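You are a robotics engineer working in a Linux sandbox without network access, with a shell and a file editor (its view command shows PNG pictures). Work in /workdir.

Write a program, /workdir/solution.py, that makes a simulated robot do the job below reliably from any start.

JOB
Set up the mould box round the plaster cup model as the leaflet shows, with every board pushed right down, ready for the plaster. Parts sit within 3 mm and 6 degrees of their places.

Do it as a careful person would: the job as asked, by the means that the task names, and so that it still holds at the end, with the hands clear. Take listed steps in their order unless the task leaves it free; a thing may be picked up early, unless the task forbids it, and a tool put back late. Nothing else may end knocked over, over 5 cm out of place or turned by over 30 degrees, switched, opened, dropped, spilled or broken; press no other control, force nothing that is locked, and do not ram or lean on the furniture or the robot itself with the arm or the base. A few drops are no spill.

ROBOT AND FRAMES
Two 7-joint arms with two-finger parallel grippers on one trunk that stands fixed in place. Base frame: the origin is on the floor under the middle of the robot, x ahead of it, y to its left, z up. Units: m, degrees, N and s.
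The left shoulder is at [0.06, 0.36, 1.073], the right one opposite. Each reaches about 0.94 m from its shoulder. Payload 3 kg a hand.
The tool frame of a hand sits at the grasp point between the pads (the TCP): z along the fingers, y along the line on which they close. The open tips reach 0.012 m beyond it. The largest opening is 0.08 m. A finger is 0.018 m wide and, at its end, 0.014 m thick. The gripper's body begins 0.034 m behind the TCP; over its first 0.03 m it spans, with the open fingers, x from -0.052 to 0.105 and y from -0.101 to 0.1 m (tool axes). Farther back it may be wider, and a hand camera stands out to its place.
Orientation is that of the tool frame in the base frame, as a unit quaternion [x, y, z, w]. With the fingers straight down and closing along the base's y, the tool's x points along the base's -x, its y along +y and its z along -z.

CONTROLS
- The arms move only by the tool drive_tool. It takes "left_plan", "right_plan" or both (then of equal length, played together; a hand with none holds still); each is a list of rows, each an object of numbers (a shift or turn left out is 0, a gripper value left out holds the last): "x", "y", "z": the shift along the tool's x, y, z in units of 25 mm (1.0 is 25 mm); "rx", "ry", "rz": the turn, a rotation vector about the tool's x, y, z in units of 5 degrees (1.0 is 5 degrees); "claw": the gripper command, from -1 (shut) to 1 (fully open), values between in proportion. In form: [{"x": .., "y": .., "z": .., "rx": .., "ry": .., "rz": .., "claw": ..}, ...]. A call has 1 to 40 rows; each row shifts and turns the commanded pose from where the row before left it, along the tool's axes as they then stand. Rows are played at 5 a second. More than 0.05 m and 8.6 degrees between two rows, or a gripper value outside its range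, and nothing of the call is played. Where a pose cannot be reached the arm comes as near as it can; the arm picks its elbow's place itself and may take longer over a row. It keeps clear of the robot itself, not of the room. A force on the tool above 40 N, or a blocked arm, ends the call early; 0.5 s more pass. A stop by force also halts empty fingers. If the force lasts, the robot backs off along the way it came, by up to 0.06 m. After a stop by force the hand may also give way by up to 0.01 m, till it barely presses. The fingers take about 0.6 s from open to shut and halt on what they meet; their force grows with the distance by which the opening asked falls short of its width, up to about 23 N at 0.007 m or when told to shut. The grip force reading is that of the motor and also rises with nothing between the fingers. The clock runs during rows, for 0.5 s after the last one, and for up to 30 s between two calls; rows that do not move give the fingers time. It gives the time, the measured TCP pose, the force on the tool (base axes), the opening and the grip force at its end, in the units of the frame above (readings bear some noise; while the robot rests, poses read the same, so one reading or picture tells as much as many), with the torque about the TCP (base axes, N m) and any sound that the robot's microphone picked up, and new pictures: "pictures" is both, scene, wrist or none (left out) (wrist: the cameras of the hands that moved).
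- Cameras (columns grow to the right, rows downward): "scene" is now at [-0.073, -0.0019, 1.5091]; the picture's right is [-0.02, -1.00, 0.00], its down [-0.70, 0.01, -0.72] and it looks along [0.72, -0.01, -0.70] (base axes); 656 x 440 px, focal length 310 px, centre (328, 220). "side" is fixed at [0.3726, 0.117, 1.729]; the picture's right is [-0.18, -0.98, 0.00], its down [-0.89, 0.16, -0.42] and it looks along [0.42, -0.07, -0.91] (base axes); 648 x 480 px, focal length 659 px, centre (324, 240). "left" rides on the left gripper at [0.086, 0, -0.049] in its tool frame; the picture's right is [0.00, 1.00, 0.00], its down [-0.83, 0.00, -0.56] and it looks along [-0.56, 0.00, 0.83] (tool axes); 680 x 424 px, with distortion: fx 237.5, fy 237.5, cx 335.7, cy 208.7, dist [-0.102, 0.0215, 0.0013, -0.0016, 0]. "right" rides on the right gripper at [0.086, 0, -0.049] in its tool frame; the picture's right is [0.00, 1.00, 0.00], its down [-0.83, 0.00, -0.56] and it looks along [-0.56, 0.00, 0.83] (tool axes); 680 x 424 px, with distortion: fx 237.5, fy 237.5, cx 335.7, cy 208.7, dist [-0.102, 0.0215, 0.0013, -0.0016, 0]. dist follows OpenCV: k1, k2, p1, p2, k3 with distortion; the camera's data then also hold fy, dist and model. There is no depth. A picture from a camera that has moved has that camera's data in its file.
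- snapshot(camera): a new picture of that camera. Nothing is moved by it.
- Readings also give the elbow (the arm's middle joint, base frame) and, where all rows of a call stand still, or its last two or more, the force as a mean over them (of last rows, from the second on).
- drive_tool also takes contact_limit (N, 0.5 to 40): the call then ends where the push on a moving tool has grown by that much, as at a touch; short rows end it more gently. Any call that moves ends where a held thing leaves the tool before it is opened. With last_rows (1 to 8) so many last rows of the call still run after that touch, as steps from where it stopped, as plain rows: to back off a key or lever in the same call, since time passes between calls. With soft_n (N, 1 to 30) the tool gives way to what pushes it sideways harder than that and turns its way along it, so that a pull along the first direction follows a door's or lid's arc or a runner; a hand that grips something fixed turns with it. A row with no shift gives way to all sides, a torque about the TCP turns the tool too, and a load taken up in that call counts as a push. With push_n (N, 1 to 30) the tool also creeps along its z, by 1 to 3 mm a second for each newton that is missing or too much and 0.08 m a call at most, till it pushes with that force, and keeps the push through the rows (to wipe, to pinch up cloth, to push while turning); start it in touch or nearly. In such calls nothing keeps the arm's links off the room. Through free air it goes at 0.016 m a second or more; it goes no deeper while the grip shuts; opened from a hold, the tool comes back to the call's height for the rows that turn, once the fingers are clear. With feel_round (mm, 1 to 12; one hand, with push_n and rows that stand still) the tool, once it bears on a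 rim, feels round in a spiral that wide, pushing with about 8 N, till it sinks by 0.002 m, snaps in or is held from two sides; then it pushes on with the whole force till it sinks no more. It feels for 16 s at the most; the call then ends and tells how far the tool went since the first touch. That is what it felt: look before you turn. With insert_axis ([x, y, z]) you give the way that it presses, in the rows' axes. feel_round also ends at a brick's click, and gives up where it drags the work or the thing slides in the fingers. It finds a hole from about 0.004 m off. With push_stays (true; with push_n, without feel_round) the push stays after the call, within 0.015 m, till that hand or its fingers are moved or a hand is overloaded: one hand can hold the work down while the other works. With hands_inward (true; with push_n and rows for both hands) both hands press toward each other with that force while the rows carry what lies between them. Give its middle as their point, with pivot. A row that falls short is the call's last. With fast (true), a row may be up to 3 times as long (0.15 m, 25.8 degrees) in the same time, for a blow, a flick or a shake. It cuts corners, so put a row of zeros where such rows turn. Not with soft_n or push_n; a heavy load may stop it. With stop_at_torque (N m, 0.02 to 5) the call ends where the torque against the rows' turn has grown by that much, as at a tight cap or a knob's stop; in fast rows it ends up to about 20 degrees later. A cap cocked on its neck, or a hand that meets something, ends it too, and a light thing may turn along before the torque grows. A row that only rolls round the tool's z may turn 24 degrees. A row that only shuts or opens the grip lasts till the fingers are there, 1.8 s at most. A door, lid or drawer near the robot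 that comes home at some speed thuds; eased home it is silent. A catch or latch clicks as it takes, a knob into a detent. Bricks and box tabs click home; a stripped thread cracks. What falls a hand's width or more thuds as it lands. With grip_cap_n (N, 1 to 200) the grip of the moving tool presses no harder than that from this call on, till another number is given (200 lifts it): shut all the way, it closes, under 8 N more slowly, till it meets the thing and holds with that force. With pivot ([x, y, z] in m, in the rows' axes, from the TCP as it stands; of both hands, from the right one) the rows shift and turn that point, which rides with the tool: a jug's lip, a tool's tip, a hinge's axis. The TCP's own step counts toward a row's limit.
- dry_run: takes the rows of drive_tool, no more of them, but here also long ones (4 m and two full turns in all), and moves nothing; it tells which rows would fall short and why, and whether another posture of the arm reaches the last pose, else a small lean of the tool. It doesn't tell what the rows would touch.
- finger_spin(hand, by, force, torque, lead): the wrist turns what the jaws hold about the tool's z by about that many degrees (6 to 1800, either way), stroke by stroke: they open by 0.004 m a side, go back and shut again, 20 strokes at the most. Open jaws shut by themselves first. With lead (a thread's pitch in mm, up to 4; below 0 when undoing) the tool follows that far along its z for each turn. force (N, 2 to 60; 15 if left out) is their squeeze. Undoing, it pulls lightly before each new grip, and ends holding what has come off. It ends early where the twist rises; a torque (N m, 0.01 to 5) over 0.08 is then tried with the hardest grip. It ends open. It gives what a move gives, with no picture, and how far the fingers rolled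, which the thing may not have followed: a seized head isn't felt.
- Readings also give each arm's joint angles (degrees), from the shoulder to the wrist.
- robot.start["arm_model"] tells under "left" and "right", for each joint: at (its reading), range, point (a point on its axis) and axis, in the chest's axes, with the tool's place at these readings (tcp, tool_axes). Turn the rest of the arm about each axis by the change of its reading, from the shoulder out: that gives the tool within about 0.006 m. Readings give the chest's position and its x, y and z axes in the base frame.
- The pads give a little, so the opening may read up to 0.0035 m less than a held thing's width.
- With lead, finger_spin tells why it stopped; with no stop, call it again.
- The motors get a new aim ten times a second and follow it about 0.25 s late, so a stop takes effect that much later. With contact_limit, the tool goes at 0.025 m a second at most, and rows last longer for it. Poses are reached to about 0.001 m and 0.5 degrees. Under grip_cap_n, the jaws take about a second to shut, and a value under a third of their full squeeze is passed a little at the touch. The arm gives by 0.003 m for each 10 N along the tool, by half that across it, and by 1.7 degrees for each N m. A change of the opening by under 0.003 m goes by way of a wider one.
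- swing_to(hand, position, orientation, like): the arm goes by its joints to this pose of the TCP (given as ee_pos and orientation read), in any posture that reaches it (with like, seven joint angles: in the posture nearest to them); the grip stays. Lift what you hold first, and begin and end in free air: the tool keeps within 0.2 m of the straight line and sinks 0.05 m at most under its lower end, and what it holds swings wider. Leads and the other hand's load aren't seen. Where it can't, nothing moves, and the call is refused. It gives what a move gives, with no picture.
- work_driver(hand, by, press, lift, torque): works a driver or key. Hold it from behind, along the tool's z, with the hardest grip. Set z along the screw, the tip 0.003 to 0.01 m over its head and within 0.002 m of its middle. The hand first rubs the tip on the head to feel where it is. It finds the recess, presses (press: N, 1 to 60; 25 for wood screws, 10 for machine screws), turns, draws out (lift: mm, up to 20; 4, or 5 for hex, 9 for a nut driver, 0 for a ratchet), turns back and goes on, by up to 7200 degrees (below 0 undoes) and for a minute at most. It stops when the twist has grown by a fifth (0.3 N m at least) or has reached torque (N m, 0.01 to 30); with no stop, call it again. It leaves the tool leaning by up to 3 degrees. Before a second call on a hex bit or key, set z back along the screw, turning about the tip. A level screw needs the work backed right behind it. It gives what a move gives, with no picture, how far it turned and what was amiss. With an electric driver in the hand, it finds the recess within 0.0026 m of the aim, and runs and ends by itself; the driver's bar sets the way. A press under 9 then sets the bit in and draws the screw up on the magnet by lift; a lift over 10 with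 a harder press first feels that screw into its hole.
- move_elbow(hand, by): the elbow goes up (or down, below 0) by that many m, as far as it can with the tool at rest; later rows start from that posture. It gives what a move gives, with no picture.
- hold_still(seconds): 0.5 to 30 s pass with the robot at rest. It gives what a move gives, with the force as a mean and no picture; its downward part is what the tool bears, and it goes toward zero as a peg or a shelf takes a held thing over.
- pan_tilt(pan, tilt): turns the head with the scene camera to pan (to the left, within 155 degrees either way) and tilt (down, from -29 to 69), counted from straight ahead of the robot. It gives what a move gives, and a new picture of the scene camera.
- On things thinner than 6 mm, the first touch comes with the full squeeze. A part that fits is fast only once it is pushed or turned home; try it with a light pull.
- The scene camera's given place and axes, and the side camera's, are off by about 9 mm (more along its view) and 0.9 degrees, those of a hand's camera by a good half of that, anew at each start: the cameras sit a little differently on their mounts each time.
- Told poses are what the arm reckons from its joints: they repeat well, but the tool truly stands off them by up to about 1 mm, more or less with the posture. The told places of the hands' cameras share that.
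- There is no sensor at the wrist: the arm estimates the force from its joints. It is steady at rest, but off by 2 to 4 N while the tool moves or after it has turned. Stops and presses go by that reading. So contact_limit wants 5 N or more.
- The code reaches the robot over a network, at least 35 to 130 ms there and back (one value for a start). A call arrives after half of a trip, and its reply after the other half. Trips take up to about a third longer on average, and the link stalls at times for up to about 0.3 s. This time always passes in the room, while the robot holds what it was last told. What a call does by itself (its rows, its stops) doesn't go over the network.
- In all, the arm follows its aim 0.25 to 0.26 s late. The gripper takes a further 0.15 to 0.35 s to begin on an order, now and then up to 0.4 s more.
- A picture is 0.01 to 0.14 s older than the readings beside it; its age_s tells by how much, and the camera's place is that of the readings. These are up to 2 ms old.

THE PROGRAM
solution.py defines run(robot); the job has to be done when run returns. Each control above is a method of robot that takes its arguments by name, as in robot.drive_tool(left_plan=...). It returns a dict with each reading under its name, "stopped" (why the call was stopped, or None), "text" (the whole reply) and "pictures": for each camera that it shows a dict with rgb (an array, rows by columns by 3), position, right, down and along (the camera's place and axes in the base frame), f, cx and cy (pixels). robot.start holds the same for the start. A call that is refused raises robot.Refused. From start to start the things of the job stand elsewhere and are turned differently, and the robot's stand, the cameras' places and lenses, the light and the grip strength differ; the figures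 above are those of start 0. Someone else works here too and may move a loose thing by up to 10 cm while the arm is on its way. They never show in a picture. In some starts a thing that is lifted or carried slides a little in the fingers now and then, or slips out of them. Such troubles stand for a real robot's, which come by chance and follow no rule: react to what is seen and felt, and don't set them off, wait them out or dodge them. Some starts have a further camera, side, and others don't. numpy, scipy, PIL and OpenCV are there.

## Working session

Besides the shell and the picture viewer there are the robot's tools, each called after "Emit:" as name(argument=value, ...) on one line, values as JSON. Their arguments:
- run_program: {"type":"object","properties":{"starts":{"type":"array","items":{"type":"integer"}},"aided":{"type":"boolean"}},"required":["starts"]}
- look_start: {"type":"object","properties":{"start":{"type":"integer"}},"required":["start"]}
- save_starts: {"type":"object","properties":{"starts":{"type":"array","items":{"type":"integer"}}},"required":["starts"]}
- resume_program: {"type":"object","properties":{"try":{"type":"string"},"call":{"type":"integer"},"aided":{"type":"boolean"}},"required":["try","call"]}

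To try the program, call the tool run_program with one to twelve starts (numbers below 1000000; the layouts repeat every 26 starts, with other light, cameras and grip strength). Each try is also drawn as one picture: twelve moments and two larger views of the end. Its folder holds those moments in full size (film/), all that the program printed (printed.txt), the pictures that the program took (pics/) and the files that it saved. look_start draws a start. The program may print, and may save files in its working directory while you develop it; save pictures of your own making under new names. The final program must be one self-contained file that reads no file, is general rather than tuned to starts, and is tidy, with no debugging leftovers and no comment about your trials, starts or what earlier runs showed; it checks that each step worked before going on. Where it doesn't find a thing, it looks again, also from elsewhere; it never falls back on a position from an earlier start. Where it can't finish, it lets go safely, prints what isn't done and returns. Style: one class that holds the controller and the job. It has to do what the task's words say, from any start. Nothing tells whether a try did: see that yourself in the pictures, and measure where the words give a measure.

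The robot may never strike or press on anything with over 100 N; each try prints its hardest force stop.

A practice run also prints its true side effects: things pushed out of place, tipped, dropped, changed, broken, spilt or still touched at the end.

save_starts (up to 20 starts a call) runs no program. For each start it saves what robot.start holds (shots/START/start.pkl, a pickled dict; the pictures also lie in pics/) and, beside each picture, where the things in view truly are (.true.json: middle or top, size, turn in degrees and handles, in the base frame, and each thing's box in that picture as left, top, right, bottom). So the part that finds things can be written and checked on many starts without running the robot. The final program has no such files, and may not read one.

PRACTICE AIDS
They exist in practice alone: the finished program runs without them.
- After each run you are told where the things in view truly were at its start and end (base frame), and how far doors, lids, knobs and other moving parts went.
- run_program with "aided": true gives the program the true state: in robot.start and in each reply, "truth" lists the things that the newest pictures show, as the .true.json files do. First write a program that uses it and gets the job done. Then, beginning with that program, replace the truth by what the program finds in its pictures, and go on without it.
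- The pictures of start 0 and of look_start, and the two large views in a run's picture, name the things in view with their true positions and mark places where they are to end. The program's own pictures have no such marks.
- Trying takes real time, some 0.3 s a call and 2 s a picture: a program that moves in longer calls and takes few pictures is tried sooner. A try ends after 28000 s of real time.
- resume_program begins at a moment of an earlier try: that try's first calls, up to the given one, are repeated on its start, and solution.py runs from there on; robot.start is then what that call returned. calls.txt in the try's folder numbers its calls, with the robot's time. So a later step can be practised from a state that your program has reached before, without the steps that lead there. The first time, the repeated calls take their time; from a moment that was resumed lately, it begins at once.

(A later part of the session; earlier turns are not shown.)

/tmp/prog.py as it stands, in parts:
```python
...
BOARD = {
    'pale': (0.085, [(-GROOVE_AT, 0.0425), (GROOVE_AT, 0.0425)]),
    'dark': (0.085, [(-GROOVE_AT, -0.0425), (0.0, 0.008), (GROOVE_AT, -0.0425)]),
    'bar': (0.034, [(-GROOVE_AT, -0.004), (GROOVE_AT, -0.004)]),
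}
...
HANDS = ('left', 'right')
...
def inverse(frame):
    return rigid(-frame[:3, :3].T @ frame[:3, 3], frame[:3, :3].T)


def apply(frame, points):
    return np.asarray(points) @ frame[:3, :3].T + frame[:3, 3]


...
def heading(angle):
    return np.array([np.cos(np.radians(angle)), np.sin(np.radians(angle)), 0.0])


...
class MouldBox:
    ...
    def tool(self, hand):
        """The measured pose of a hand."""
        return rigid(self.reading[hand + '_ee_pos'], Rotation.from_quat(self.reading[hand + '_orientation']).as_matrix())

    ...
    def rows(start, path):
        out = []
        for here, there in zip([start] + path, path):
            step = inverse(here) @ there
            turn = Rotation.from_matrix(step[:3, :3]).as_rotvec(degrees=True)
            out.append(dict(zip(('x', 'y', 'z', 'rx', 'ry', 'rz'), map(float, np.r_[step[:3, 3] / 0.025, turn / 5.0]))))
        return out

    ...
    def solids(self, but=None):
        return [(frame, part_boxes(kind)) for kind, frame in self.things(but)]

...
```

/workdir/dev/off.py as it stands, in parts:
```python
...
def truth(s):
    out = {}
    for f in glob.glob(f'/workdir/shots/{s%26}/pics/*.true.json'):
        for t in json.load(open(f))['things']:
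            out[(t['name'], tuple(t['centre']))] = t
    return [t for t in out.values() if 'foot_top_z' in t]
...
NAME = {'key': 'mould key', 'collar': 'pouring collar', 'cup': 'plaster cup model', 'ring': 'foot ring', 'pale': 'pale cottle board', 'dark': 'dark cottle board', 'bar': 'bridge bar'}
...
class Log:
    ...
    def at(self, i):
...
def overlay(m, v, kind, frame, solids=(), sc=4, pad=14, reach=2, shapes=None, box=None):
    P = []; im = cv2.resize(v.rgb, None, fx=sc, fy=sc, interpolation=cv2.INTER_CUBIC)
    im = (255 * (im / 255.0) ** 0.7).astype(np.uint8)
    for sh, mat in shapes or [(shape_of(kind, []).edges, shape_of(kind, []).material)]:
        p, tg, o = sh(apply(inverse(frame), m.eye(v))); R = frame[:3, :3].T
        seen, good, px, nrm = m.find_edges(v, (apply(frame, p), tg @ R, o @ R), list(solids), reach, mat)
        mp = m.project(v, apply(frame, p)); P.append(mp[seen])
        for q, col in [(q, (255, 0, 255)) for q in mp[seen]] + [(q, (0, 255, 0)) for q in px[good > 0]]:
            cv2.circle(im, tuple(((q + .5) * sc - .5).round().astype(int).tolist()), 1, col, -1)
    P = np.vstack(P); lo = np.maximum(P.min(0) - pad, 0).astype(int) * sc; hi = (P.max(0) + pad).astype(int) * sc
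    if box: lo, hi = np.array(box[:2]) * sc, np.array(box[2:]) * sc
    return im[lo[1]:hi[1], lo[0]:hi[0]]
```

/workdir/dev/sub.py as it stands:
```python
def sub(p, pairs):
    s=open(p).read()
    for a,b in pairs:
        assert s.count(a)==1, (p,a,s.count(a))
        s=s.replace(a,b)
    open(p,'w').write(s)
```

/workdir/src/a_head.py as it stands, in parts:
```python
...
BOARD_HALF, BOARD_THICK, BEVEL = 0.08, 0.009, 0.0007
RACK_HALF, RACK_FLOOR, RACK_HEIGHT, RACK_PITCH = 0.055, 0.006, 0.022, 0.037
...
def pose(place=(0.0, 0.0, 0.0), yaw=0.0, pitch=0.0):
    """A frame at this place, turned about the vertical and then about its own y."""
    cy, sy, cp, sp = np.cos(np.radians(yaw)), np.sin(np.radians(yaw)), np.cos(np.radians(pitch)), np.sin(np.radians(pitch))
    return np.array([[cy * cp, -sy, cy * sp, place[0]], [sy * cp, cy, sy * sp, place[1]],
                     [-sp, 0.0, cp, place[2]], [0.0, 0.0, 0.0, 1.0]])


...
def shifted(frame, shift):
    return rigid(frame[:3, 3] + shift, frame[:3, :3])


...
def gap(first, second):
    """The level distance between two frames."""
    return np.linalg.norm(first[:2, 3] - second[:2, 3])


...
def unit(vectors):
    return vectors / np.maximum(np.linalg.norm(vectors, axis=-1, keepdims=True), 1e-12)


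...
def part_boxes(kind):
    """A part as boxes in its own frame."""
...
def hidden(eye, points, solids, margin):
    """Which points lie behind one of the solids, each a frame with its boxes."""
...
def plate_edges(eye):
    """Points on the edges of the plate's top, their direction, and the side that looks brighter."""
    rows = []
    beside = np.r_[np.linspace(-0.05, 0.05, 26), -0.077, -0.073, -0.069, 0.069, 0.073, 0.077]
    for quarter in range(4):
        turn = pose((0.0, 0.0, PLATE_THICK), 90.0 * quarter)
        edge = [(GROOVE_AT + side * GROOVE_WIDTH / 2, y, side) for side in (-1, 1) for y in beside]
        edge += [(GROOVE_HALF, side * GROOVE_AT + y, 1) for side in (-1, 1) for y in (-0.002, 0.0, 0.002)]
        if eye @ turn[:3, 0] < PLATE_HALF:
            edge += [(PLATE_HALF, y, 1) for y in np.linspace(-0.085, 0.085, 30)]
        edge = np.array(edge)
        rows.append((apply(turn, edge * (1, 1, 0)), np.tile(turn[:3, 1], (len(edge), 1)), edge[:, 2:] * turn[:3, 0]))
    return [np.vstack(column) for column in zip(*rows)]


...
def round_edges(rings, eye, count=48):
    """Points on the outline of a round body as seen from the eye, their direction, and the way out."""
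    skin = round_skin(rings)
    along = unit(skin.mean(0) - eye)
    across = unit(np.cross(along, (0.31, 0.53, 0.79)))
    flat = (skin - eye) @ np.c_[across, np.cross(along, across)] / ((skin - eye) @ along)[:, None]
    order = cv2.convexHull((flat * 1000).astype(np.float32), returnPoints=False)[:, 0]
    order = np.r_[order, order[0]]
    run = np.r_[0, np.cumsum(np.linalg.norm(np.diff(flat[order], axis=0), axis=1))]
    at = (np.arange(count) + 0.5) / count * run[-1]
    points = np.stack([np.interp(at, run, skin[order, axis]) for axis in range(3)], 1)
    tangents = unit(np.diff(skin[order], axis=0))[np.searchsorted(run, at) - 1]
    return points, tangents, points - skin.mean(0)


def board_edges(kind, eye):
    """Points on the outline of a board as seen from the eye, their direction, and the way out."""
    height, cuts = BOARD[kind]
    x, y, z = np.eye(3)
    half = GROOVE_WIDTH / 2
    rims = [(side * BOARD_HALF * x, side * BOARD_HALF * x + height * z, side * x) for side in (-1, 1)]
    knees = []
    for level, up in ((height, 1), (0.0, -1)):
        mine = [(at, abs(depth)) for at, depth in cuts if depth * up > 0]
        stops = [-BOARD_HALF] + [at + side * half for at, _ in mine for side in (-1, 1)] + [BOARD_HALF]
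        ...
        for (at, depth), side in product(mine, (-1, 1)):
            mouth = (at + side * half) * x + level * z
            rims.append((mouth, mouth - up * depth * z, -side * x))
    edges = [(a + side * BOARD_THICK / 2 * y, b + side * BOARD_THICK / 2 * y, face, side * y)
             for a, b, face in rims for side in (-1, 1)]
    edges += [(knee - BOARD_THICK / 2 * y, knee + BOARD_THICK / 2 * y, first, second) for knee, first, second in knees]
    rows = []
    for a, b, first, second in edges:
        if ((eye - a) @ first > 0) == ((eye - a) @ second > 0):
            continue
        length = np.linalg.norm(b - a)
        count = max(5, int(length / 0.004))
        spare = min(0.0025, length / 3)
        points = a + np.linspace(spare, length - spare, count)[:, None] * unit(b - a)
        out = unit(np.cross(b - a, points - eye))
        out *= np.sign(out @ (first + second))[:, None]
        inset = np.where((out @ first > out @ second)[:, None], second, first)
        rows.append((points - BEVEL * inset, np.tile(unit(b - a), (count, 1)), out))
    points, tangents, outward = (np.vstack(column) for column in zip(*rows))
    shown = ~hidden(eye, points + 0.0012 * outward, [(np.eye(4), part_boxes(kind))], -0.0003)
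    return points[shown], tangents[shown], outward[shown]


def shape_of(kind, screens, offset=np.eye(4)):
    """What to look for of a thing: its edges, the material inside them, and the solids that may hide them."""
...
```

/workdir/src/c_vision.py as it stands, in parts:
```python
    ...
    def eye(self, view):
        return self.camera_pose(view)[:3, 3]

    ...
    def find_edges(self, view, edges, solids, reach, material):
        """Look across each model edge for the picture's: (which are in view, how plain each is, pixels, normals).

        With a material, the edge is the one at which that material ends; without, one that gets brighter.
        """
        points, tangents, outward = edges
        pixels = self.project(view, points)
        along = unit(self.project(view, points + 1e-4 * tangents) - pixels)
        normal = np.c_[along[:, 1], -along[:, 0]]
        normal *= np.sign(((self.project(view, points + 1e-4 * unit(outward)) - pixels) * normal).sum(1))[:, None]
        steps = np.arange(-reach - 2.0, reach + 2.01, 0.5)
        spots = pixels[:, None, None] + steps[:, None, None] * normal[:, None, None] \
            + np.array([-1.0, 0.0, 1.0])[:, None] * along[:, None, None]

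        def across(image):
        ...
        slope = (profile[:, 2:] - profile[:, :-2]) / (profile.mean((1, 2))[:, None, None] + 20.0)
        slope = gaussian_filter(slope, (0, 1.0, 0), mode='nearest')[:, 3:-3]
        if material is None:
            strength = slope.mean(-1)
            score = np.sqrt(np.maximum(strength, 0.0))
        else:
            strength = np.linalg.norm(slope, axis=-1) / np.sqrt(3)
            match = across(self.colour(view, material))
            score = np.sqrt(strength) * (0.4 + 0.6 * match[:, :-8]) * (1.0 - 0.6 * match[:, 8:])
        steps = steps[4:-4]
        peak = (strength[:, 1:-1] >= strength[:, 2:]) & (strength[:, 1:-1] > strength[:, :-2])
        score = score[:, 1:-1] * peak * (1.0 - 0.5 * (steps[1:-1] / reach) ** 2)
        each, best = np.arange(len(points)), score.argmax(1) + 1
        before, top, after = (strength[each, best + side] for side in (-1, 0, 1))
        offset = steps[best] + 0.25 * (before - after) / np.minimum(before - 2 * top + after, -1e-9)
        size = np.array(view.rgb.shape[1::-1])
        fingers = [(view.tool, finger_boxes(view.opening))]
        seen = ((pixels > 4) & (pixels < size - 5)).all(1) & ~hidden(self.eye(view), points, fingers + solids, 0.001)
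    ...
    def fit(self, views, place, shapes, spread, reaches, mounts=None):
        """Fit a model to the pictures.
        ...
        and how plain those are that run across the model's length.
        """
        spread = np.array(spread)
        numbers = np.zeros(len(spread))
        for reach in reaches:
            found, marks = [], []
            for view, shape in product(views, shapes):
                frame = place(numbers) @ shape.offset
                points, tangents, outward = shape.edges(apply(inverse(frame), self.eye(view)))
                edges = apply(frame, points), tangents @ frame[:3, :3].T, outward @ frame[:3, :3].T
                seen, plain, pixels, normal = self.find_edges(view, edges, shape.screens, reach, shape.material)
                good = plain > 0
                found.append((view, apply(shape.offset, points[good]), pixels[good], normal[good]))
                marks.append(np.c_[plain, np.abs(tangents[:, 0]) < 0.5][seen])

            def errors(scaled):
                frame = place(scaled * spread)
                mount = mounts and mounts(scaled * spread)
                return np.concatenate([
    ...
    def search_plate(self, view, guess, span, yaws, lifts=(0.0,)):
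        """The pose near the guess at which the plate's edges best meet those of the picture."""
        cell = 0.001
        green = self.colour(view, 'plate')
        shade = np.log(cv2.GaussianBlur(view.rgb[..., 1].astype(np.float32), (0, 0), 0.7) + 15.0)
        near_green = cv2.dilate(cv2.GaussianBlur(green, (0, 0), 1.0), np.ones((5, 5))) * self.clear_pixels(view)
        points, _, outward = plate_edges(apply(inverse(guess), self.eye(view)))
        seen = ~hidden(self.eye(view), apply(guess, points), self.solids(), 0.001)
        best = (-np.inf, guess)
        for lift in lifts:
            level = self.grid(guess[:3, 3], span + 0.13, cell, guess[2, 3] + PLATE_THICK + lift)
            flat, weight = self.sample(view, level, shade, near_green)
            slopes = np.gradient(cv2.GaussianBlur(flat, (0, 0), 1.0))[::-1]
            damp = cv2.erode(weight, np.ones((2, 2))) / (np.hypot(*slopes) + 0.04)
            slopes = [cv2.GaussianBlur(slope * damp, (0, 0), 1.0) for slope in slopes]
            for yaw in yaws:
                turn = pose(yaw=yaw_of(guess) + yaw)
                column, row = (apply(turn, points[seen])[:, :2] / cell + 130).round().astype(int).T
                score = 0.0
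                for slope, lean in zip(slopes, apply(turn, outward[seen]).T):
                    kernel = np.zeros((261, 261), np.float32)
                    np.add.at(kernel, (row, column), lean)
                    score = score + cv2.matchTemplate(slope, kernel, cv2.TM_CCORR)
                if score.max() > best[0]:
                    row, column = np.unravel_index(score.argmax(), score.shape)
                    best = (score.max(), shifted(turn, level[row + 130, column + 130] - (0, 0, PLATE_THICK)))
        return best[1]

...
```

View /tmp/m.png

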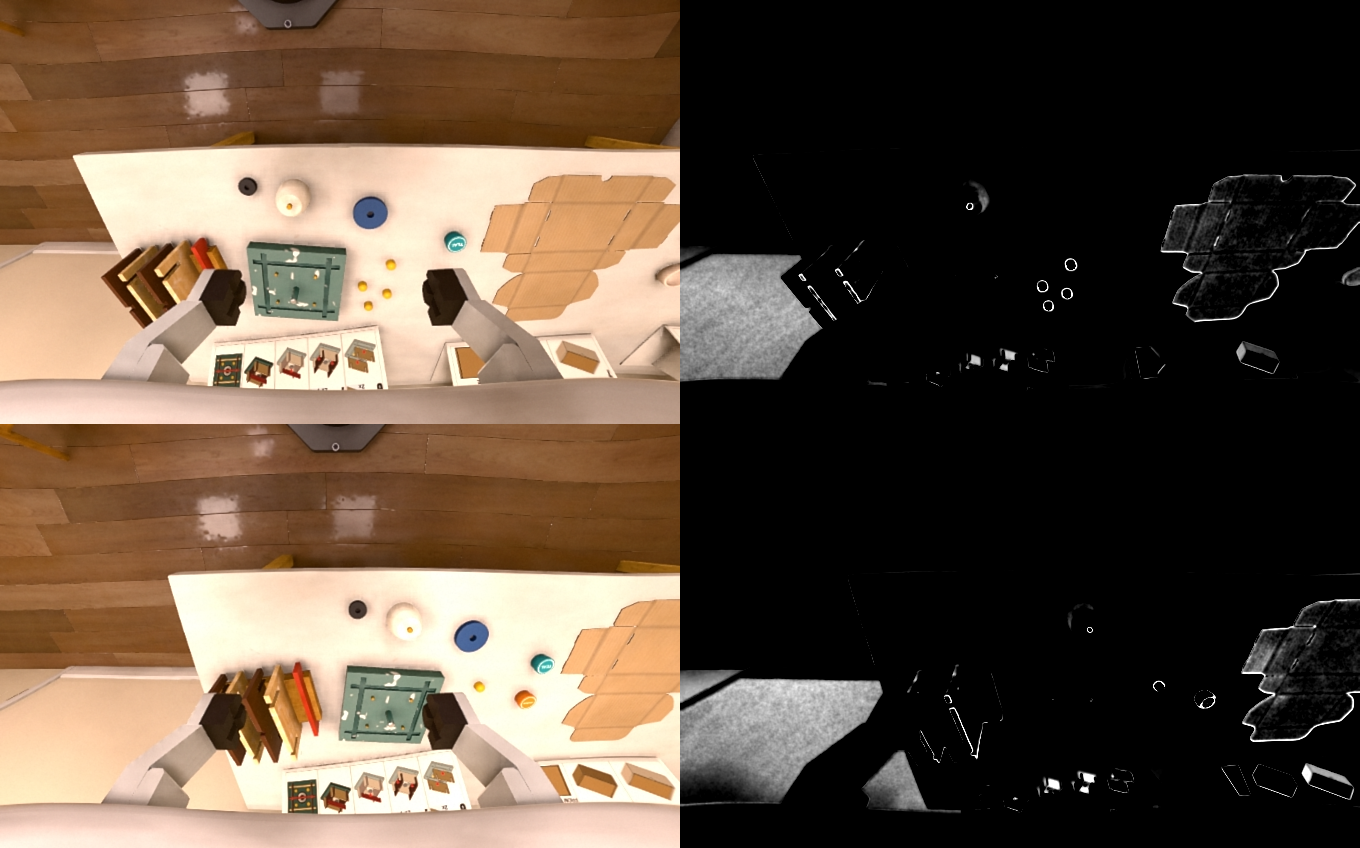

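```bash
cd /workdir/dev; grep -n -B14 -A3 'left the tool' ../runs/010_start121/notes.txt | cut -c1-150; cat > t23.py <<'E'
from off import *
import re
for run,s,kind in ((9,107,'collar'),(9,114,'dark'),(9,115,'bar'),(10,116,'dark'),(10,116,'bar'),(10,121,'pale'),(10,123,'collar'),(10,123,'dark'),(10,125,'ring'),(10,126,'dark')):
    L=Log(run,s)
    calls=[int(l.split()[0]) for l in open(f'/workdir/runs/{run:03d}_start{s}/notes.txt') if 'left the tool' in l]
    for c in calls:
        i=max(k for k,e in enumerate(L.log) if e['call']<c)
        ld=L.log[i]['state'].get('load')
        if ld is None or ld.kind!=kind: continue
        print(run,s,kind,c)
        for k in (i,i+1,i+2,i+3):
            if k<len(L.log): print('   ',k,[(t['centre'],t['yaw'],t['tilt']) for t in L.log[k]['truth'] if t['name']==NAME[kind]])
        for l in open(f'/workdir/runs/{run:03d}_start{s}/calls.txt'):
            if l.split() and l.split()[0].rstrip(':.')==str(c): print('   ',l[:300])
E
python t23.py
```

```text
259-      [view 89 call 306]
260- 308  454.8 grasp cup top False [ 0.0001 -0.0005 -0.0004] 0.0486
261- 309  456.8 slid [10.   4.6  4.1]
262-      [view 90 call 313]
263- 313  461.2 STEP pale ('right', 2.198512128014697, ([-0.   ,  0.   ,  0.079]), 7.016709298534876e-15)
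264-      [view 91 call 317]
265- 317  471.4 hover pale [-0.0006  0.0012  0.    ]
266-      [view 92 call 319]
267- 319  473.9 hover pale [-0.  0.  0.]
268- 324  481.0 grasp pale False [-0.0003 -0.      0.0001] 0.0086
269-      [view 93 call 325]
270- 325  481.0 taken [-0.0001 -0.0006  0.0001] 0.9248
271-      [view 94 call 328]
272- 328  486.6 held 0.0039 0.6148 0.0080
273: 329  488.7   ! drive_tool stopped in row 7 (right hand): the held thing left the tool; the commanded pose is now the
274-      [view 95 call 335]
275-      [view 96 call 337]
276-      [view 97 call 339]
9 107 collar 135
    48 [([0.726, 0.315, 0.746], -113.0, 0)]
    49 [([0.725, 0.314, 0.746], -114.0, 0)]
    50 [([0.725, 0.314, 0.746], -114.0, 0)]
    51 [([0.725, 0.314, 0.746], -114.0, 0)]
    135 191.8 s drive_tool

9 114 dark 316
    94 [([0.802, -0.143, 0.789], -39.0, 0), ([0.755, -0.2, 0.788], -39.0, 0)]
    95 [([0.795, -0.136, 0.788], -39.0, 0), ([0.755, -0.2, 0.788], -39.0, 0)]
    96 [([0.795, -0.136, 0.788], -39.0, 0), ([0.755, -0.2, 0.788], -39.0, 0)]
    97 [([0.795, -0.136, 0.788], -39.0, 0), ([0.755, -0.2, 0.788], -39.0, 0)]
    316 439.0 s drive_tool

9 115 bar 367
    107 [([0.813, -0.089, 0.763], 7.0, 0)]
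    108 [([0.838, -0.044, 0.757], 13.0, 89)]
    109 [([0.838, -0.044, 0.757], 13.0, 89)]
    110 [([0.838, -0.044, 0.757], 13.0, 89)]
    367 512.3 s drive_tool

10 116 dark 279
    79 [([0.695, -0.116, 0.788], 0.0, 0), ([0.695, -0.191, 0.789], 0.0, 0)]
    80 [([0.695, -0.116, 0.788], 0.0, 0), ([0.693, -0.191, 0.788], 0.0, 0)]
    81 [([0.695, -0.116, 0.788], 0.0, 0), ([0.693, -0.191, 0.788], 0.0, 0)]
    82 [([0.695, -0.116, 0.788], 0.0, 0), ([0.693, -0.191, 0.788], 0.0, 0)]
    279 434.9 s drive_tool

10 116 bar 417
    109 [([0.695, -0.042, 0.763], 0.0, 1)]
    110 [([0.693, -0.043, 0.763], 0.0, 0)]
    111 [([0.693, -0.043, 0.763], 0.0, 0)]
    112 [([0.693, -0.043, 0.763], 0.0, 0)]
    417 651.0 s drive_tool

10 121 pale 329
    94 [([0.732, 0.043, 0.847], 86.0, 1), ([0.785, -0.185, 0.788], 9.0, 0)]
    95 [([0.742, 0.012, 0.806], 69.0, 0), ([0.785, -0.185, 0.788], 9.0, 0)]
    96 [([0.742, 0.012, 0.806], 69.0, 0), ([0.785, -0.185, 0.788], 9.0, 0)]
    97 [([0.742, 0.012, 0.806], 69.0, 0), ([0.785, -0.185, 0.788], 9.0, 0)]
    329 488.7 s drive_tool

10 123 collar 188
    58 [([0.665, 0.271, 0.746], -64.0, 0)]
    59 [([0.664, 0.271, 0.746], -64.0, 0)]
    60 [([0.664, 0.271, 0.746], -64.0, 0)]
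    61 [([0.664, 0.271, 0.746], -64.0, 0)]
    188 287.4 s drive_tool

10 123 dark 403
    105 [([0.7, -0.16, 0.788], -14.0, 0), ([0.654, 0.108, 0.802], 8.0, 0)]
    106 [([0.706, -0.161, 0.788], -14.0, 0), ([0.654, 0.108, 0.802], 8.0, 0)]
    107 [([0.706, -0.161, 0.788], -14.0, 0), ([0.654, 0.108, 0.802], 8.0, 0)]
    108 [([0.706, -0.161, 0.788], -14.0, 0), ([0.654, 0.108, 0.802], 8.0, 0)]
    403 625.6 s drive_tool

10 125 ring 225
    67 [([0.673, -0.093, 0.745], -124.0, 0)]
    68 [([0.672, -0.092, 0.745], -148.0, 0)]
    69 [([0.672, -0.092, 0.745], -148.0, 0)]
    70 [([0.672, -0.092, 0.745], -148.0, 0)]
    225 355.1 s drive_tool

10 126 dark 401
    101 [([0.713, -0.157, 0.789], -11.0, 0), ([0.643, 0.106, 0.801], 17.0, 0)]
    102 [([0.704, -0.155, 0.788], -10.0, 0), ([0.643, 0.106, 0.801], 17.0, 0)]
    103 [([0.704, -0.155, 0.788], -10.0, 0), ([0.643, 0.106, 0.801], 17.0, 0)]
    104 [([0.704, -0.155, 0.788], -10.0, 0), ([0.643, 0.106, 0.801], 17.0, 0)]
    401 608.0 s drive_tool
```

```bash
cd /workdir/dev; cat > t24.py <<'E'
from off import *
# true in-hand displacement for every carried part
H={'key':.008,'collar':.006,'cup':.026,'ring':.005,'pale':.0425,'dark':.0425,'bar':.017}
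for run,starts in ((9,range(104,116)),(10,range(116,128))):
  for s in starts:
    L=Log(run,s); notes=open(f'/workdir/runs/{run:03d}_start{s}/notes.txt').read().split('\n')
    held={int(l.split()[0]):l.split()[3:] for l in notes if ' held ' in l and 'left the' not in l}
    first=None; seen=set()
    for i,e in enumerate(L.log):
        ld=e['state'].get('load')
        if ld is None: first=None; continue
        ts=[t for t in e['truth'] if t['name']==NAME[ld.kind]]
        if not ts: continue
        v=e['view']; t=min(ts,key=lambda t:np.linalg.norm(np.array(t['centre'])-v.tool[:3,3]))
        rel=apply(inverse(v.tool),t['centre'])
        if first is None: first=(rel,i,e['call']); n=0; continue
        n+=1
        d=(rel-first[0])*1000; h=held.get(e['call'])
        if n<=2 and first[1] not in seen and (np.linalg.norm(d)>2.2 or (h and float(h[0])>(0.003 if ld.kind in BOARD else 0.002))):
            seen.add(first[1]); print(run,s,ld.kind,'view',i,'n',n,'true d',d.round(1),'tilt',t['tilt'],'est',h)
    del L
E
python t24.py
```

```text
Traceback (most recent call last):
  File "/workdir/dev/t24.py", line 19, in <module>
    if n<=2 and first[1] not in seen and (np.linalg.norm(d)>2.2 or (h and float(h[0])>(0.003 if ld.kind in BOARD else 0.002))):
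                                                                          ~~~~~^^^^^^
ValueError: could not convert string to float: '[-0.0001'
```

```bash
cd /workdir/dev; sed -i 's/or (h and float(h\[0\])/or (run==10 and h and float(h[0])/' t24.py; python t24.py | cut -c1-150
```

```text
9 114 pale view 80 n 1 true d [-1.2  0.1  5.5] tilt 1 est ['[-0.', '-0.', '-0.0028', '0.0065', '-0.0496', '0.0003]', '0.7917', '0.0084']
10 116 pale view 70 n 1 true d [ 0.5 -0.3  3.1] tilt 0 est ['0.0034', '0.9203', '0.0086']
10 118 bar view 96 n 1 true d [-0.3  0.5 -0.5] tilt 0 est ['0.0114', '0.9825', '0.0086']
10 118 bar view 100 n 1 true d [-0.1  1.2  0.2] tilt 0 est ['0.0121', '1.0000', '0.0086']
10 118 bar view 104 n 1 true d [-0.7  0.7 -0.9] tilt 0 est ['0.0100', '0.9825', '0.0086']
10 118 bar view 108 n 1 true d [-0.2  1.2 -0.2] tilt 1 est ['0.0037', '1.0000', '0.0086']
10 120 bar view 94 n 1 true d [-1.  -1.1 -0.4] tilt 0 est ['0.0038', '0.8052', '0.0086']
10 121 cup view 73 n 1 true d [ 0.5 -0.1 -0. ] tilt 0 est ['0.0024', '0.4500', '0.0521']
10 121 cup view 77 n 1 true d [-0.7  0.6 -0.3] tilt 0 est ['0.0021', '0.4872', '0.0517']
10 121 pale view 94 n 1 true d [-0.5 -0.1 14.4] tilt 1 est ['0.0039', '0.6148', '0.0080']
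10 121 pale view 113 n 1 true d [ 6.1 -0.8 -1.2] tilt 11 est ['0.0113', '0.4638', '0.0086']
10 123 bar view 121 n 1 true d [0.6 0.1 4.2] tilt 4 est ['0.0101', '1.0000', '0.0088']
10 124 dark view 90 n 2 true d [ 1.1 -0.1  5.9] tilt 1 est ['0.0077', '0.9127', '0.0086']
10 125 key view 33 n 1 true d [-0.3 -0.1  0.3] tilt 0 est ['0.0031', '0.9200', '0.0173']
10 125 cup view 56 n 1 true d [ 0.  -0.3  0.3] tilt 0 est ['0.0022', '0.6154', '0.0512']
10 125 dark view 110 n 1 true d [ 0.6 -0.4  3.4] tilt 1 est ['0.0056', '0.9381', '0.0086']
10 126 dark view 91 n 1 true d [ 1.5 -1.1  5.4] tilt 2 est ['0.0075', '0.9204', '0.0085']
10 126 dark view 110 n 1 true d [0.9 0.5 4.4] tilt 1 est ['0.0053', '0.8167', '0.0085']
```

```bash
cd /workdir/dev; cat > t25.py <<'E'
from off import *
# rack order per layout
for s in range(26):
    T=truth(s); rack=[t for t in T if t['name']=='board rack']
    B=[t for t in T if t['name'] in (NAME['pale'],NAME['dark'],NAME['bar'])]
    if not rack: print(s,'norack'); continue
    r=rack[0]; d=heading(r['yaw'])
    print(s,r['centre'][:2],r['yaw'],' '.join('%s%+d'%(t['name'][0],round(1000*(np.array(t['centre'])-r['centre'])@d)) for t in sorted(B,key=lambda t:np.array(t['centre'])@d)), [round(1000*(np.array(t['centre'])-r['centre'])@heading(r['yaw']+90)) for t in B])
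E
python t25.py; cat > mkset.py <<'E'
from off import *
# compact regression set: board views (survey, hover, held) with state and truth
for run,starts in ((9,range(104,116)),(10,range(116,128))):
  for s in starts:
    L=Log(run,s); e=L.log[20]['state']
    print(run,s,{h:e['white'][h].round() for h in HANDS},len(L.log)); del L
E
python mkset.py
```

```text
0 [0.757, -0.152] -92.0 b-74 p-37 d+0 p+37 d+74 [0, 0, -1, 0, -1]
1 [0.724, -0.157] -98.0 b-74 p-37 d+0 p+37 d+74 [0, 0, -1, -1, 0]
2 [0.818, -0.157] -87.0 b-74 p-37 d+0 p+37 d+74 [0, 0, 0, 0, 0]
3 [0.752, -0.153] -83.0 b-74 p-37 d+0 p+37 d+74 [0, 0, -1, 0, 0]
4 [0.826, -0.133] -99.0 b-74 p-36 d+0 p+37 d+74 [0, 0, 0, 0, 0]
5 norack
6 norack
7 [0.8, -0.159] -83.0 b-74 p-36 d+0 p+37 d+75 [0, 0, 0, 0, 0]
8 norack
9 [0.744, -0.142] -94.0 b-73 p-37 d+0 p+37 d+74 [0, 0, 1, 1, 0]
10 [0.801, -0.143] -129.0 b-74 p-38 d+0 p+37 d+73 [0, 0, 0, 0, 1]
11 [0.823, -0.161] -82.0 b-74 p-36 d+0 p+37 d+75 [0, 0, 0, 0, 0]
12 [0.695, -0.116] -90.0 b-74 p-37 d+0 p+37 d+74 [0, 0, 0, 0, 0]
13 [0.711, -0.138] -69.0 b-74 p-37 d+0 p+37 d+74 [-1, 0, 0, 0, 0]
14 [0.774, -0.155] -86.0 b-74 p-37 d+0 p+37 d+74 [1, 0, 0, 0, 1]
15 [0.732, -0.138] -122.0 b-75 p-37 d+0 p+36 d+73 [1, 0, 0, 0, 1]
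16 [0.69, -0.125] -90.0 b-74 p-37 d+0 p+37 d+74 [0, 0, 0, 0, 0]
17 norack
18 [0.463, -0.032] -165.0 b-74 p-36 d+0 p+37 d+75 [-1, 0, 0, 1, -1]
19 [0.7, -0.16] -104.0 b-74 p-37 d+0 p+37 d+74 [0, 0, 0, 0, 0]
20 [0.699, -0.164] -99.0 b-74 p-37 d+0 p+36 d+74 [-1, 0, 0, 1, -1]
21 [0.807, -0.157] -77.0 b-74 p-37 d+0 p+37 d+74 [0, 0, 1, 0, 1]
22 [0.713, -0.156] -101.0 b-73 p-37 d+0 p+37 d+74 [0, 0, 1, 1, 0]
23 [0.797, -0.136] -80.0 b-74 p-37 d+0 p+37 d+73 [1, 0, 1, 1, 0]
24 [0.801, -0.155] -85.0 b-73 p-36 d+0 p+37 d+74 [0, 0, 0, 0, 0]
25 [0.731, -0.15] -119.0 b-74 p-38 d+0 p+37 d+74 [0, 0, 0, 1, 0]
9 104 {'left': array([182., 176., 176.], dtype=float32), 'right': array([189., 181., 178.], dtype=float32)} 125
9 105 {'left': array([198., 190., 177.], dtype=float32), 'right': array([233., 217., 202.], dtype=float32)} 118
9 106 {'left': array([227., 217., 203.], dtype=float32), 'right': array([235., 219., 203.], dtype=float32)} 106
9 107 {'left': array([226., 197., 180.], dtype=float32), 'right': array([232., 206., 188.], dtype=float32)} 112
9 108 {'left': array([205., 189., 176.], dtype=float32), 'right': array([203., 190., 180.], dtype=float32)} 125
9 109 {'left': array([178., 164., 153.], dtype=float32), 'right': array([183., 166., 154.], dtype=float32)} 168
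9 110 {'left': array([230., 211., 194.], dtype=float32), 'right': array([199., 191., 180.], dtype=float32)} 146
9 111 {'left': array([209., 202., 193.], dtype=float32), 'right': array([186., 172., 161.], dtype=float32)} 118
9 112 {'left': array([226., 215., 198.], dtype=float32), 'right': array([193., 186., 175.], dtype=float32)} 157
9 113 {'left': array([216., 206., 194.], dtype=float32), 'right': array([229., 217., 208.], dtype=float32)} 113
9 114 {'left': array([197., 176., 165.], dtype=float32), 'right': array([192., 179., 174.], dtype=float32)} 125
9 115 {'left': array([205., 187., 176.], dtype=float32), 'right': array([228., 209., 198.], dtype=float32)} 184
10 116 {'left': array([202., 190., 178.], dtype=float32), 'right': array([226., 208., 193.], dtype=float32)} 121
10 117 {'left': array([163., 174., 176.], dtype=float32), 'right': array([186., 180., 170.], dtype=float32)} 99
10 118 {'left': array([195., 182., 171.], dtype=float32), 'right': array([221., 210., 199.], dtype=float32)} 111
10 119 {'left': array([183., 177., 174.], dtype=float32), 'right': array([221., 212., 205.], dtype=float32)} 107
10 120 {'left': array([196., 194., 191.], dtype=float32), 'right': array([177., 174., 172.], dtype=float32)} 101
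10 121 {'left': array([175., 157., 143.], dtype=float32), 'right': array([196., 183., 170.], dtype=float32)} 240
10 122 {'left': array([205., 193., 183.], dtype=float32), 'right': array([201., 190., 184.], dtype=float32)} 100
10 123 {'left': array([196., 185., 177.], dtype=float32), 'right': array([208., 200., 193.], dtype=float32)} 128
10 124 {'left': array([185., 172., 156.], dtype=float32), 'right': array([209., 196., 177.], dtype=float32)} 113
10 125 {'left': array([193., 183., 174.], dtype=float32), 'right': array([196., 188., 177.], dtype=float32)} 193
10 126 {'left': array([204., 197., 183.], dtype=float32), 'right': array([196., 205., 204.], dtype=float32)} 124
10 127 {'left': array([255., 238., 211.], dtype=float32), 'right': array([197., 180., 165.], dtype=float32)} 190
```

```bash
cd /workdir; cp -r src /tmp/src_010; cat dev/sub.py; cat > dev/e1.py <<'E'
from sub import sub
sub('/workdir/src/a_head.py', [
('''    """Points on the edges of the plate's top, their direction, and the side that looks brighter."""''',
 '''    """Points on the edges of the plate's top, their direction, the side that looks brighter, and no creases."""'''),
('''edge[:, 2:] * turn[:3, 0]))
    return [np.vstack(column) for column in zip(*rows)]''',
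 '''edge[:, 2:] * turn[:3, 0],
                     np.zeros(len(edge), bool)))
    return [np.concatenate(column) for column in zip(*rows)]'''),
('''    """Points on the outline of a round body as seen from the eye, their direction, and the way out."""''',
 '''    """Points on the outline of a round body as seen from the eye, their direction, the way out, and no creases."""'''),
('''    return points, tangents, points - skin.mean(0)
''', '''    return points, tangents, points - skin.mean(0), np.zeros(count, bool)
'''),
('''    """Points on the outline of a board as seen from the eye, their direction, and the way out."""''',
 '''    """Points on the edges of a board as seen from the eye, their direction, the way out, and which are creases."""'''),
('''        if ((eye - a) @ first > 0) == ((eye - a) @ second > 0):
            continue
        length = np.linalg.norm(b - a)
        count = max(5, int(length / 0.004))
        spare = min(0.0025, length / 3)
        points = a + np.linspace(spare, length - spare, count)[:, None] * unit(b - a)
        out = unit(np.cross(b - a, points - eye))
        out *= np.sign(out @ (first + second))[:, None]
        inset = np.where((out @ first > out @ second)[:, None], second, first)
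        rows.append((points - BEVEL * inset, np.tile(unit(b - a), (count, 1)), out))
    points, tangents, outward = (np.vstack(column) for column in zip(*rows))
    shown = ~hidden(eye, points + 0.0012 * outward, [(np.eye(4), part_boxes(kind))], -0.0003)
    return points[shown], tangents[shown], outward[shown]
''', '''        facing = unit(eye - a) @ np.c_[first, second]
        crease = facing.min() > 0.08 and (b - a)[0] == 0.0
        if facing.max() < 0.0 or (facing.min() > 0.0 and not crease):
            continue
        length = np.linalg.norm(b - a)
        count = max(7, int(length / 0.004))
        spare = min(0.002, length / 3)
        points = a + np.linspace(spare, length - spare, count)[:, None] * unit(b - a)
        out = unit(np.cross(b - a, points - eye))
        out *= np.sign(out @ (first + second))[:, None]
        inset = (first + second) / 2 if crease else np.where((out @ first > out @ second)[:, None], second, first)
        rows.append((points - BEVEL * inset, np.tile(unit(b - a), (count, 1)), out, np.full(count, crease)))
    points, tangents, outward, creases = (np.concatenate(column) for column in zip(*rows))
    shown = ~hidden(eye, points + 0.0012 * np.where(creases[:, None], unit(eye - points), outward), [(np.eye(4), part_boxes(kind))], -0.0003)
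    return points[shown], tangents[shown], outward[shown], creases[shown]
'''),
])
sub('/workdir/src/c_vision.py', [
('''        With a material, the edge is the one at which that material ends; without, one that gets brighter.''',
 '''        With a material, the edge is one at which that material ends or has a crease; without, one that gets brighter.'''),
('''        points, tangents, outward = edges
        pixels''', '''        points, tangents, outward, creases = edges
        pixels'''),
('''            score = np.sqrt(strength) * (0.4 + 0.6 * match[:, :-8]) * (1.0 - 0.6 * match[:, 8:])
''', '''            inner, outer = match[:, :-8], match[:, 8:]
            score = np.sqrt(strength) * np.where(creases[:, None], 0.4 + 0.4 * np.maximum(inner, outer),
                                                 (0.4 + 0.6 * inner) * (1.0 - 0.6 * outer))
'''),
('''                points, tangents, outward = shape.edges(apply(inverse(frame), self.eye(view)))
                edges = apply(frame, points), tangents @ frame[:3, :3].T, outward @ frame[:3, :3].T
''', '''                points, tangents, outward, creases = shape.edges(apply(inverse(frame), self.eye(view)))
                edges = apply(frame, points), tangents @ frame[:3, :3].T, outward @ frame[:3, :3].T, creases
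'''),
('''        points, _, outward = plate_edges(''', '''        points, _, outward, _ = plate_edges('''),
])
sub('/workdir/dev/off.py', [('p, tg, o = sh(', 'p, tg, o, cr = sh('), ('tg @ R, o @ R), list', 'tg @ R, o @ R, cr), list')])
E
cd dev; python e1.py; cat > t26.py <<'E'
from off import *
# profile of `ends` along the board for hover views
def case(L,i0,i1):
    m,v1=L.at(i1); _,v0=L.at(i0)
    part=min([p for p in m.loose if p.kind in BOARD],key=lambda p:gap(p.frame,v1.tool))
    kind=part.kind; guess=part.frame
    t=min([t for t in L.log[i1]['truth'] if t['name']==NAME[kind]],key=lambda t:np.linalg.norm(np.array(t['centre'][:2])-guess[:2,3]))
    screens=m.solids(part)+[(m.plate,part_boxes('plate')),(guess,[((-RACK_HALF,-0.09,-RACK_FLOOR),(RACK_HALF,0.09,RACK_HEIGHT-RACK_FLOOR))])]
    for sl in np.arange(-0.009,0.0091,0.003):
        st=guess@pose((sl,0,0)); t0=time.time()
        f=m.fit([v0,v1],lambda n: shifted(st,(*n[:2],0.0))@pose(yaw=n[2]),[shape_of(kind,screens)],(0.01,0.01,3.0),(7,4,2.5,2))
        print(kind,round(sl,3),'err',(-apply(inverse(f.frame),t['centre'])[:2]*1000).round(1),round(f.share,2),round(f.ends,3),round(time.time()-t0,2))
L=Log(10,125); case(L,94,95); case(L,107,108)
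E
python t26.py
```

```text
def sub(p, pairs):
    s=open(p).read()
    for a,b in pairs:
        assert s.count(a)==1, (p,a,s.count(a))
        s=s.replace(a,b)
    open(p,'w').write(s)
dark -0.009 err [0.2 0.4] 0.89 0.212 0.14
dark -0.006 err [0.2 0.4] 0.89 0.212 0.08
dark -0.003 err [0.2 0.4] 0.89 0.212 0.08
dark 0.0 err [0.2 0.4] 0.89 0.212 0.1
dark 0.003 err [2.3 0.5] 0.68 0.134 0.11
dark 0.006 err [9.3 0.4] 0.53 0.087 0.09
dark 0.009 err [11.9  0.4] 0.54 0.098 0.1
dark -0.009 err [ 0.4 -0. ] 0.87 0.197 0.12
dark -0.006 err [ 0.4 -0. ] 0.87 0.197 0.08
dark -0.003 err [ 0.4 -0. ] 0.87 0.197 0.08
dark 0.0 err [ 0.4 -0. ] 0.87 0.197 0.09
dark 0.003 err [ 3. -0.] 0.65 0.148 0.11
dark 0.006 err [ 8.1 -0. ] 0.44 0.066 0.11
dark 0.009 err [12.6 -0. ] 0.5 0.1 0.08
```

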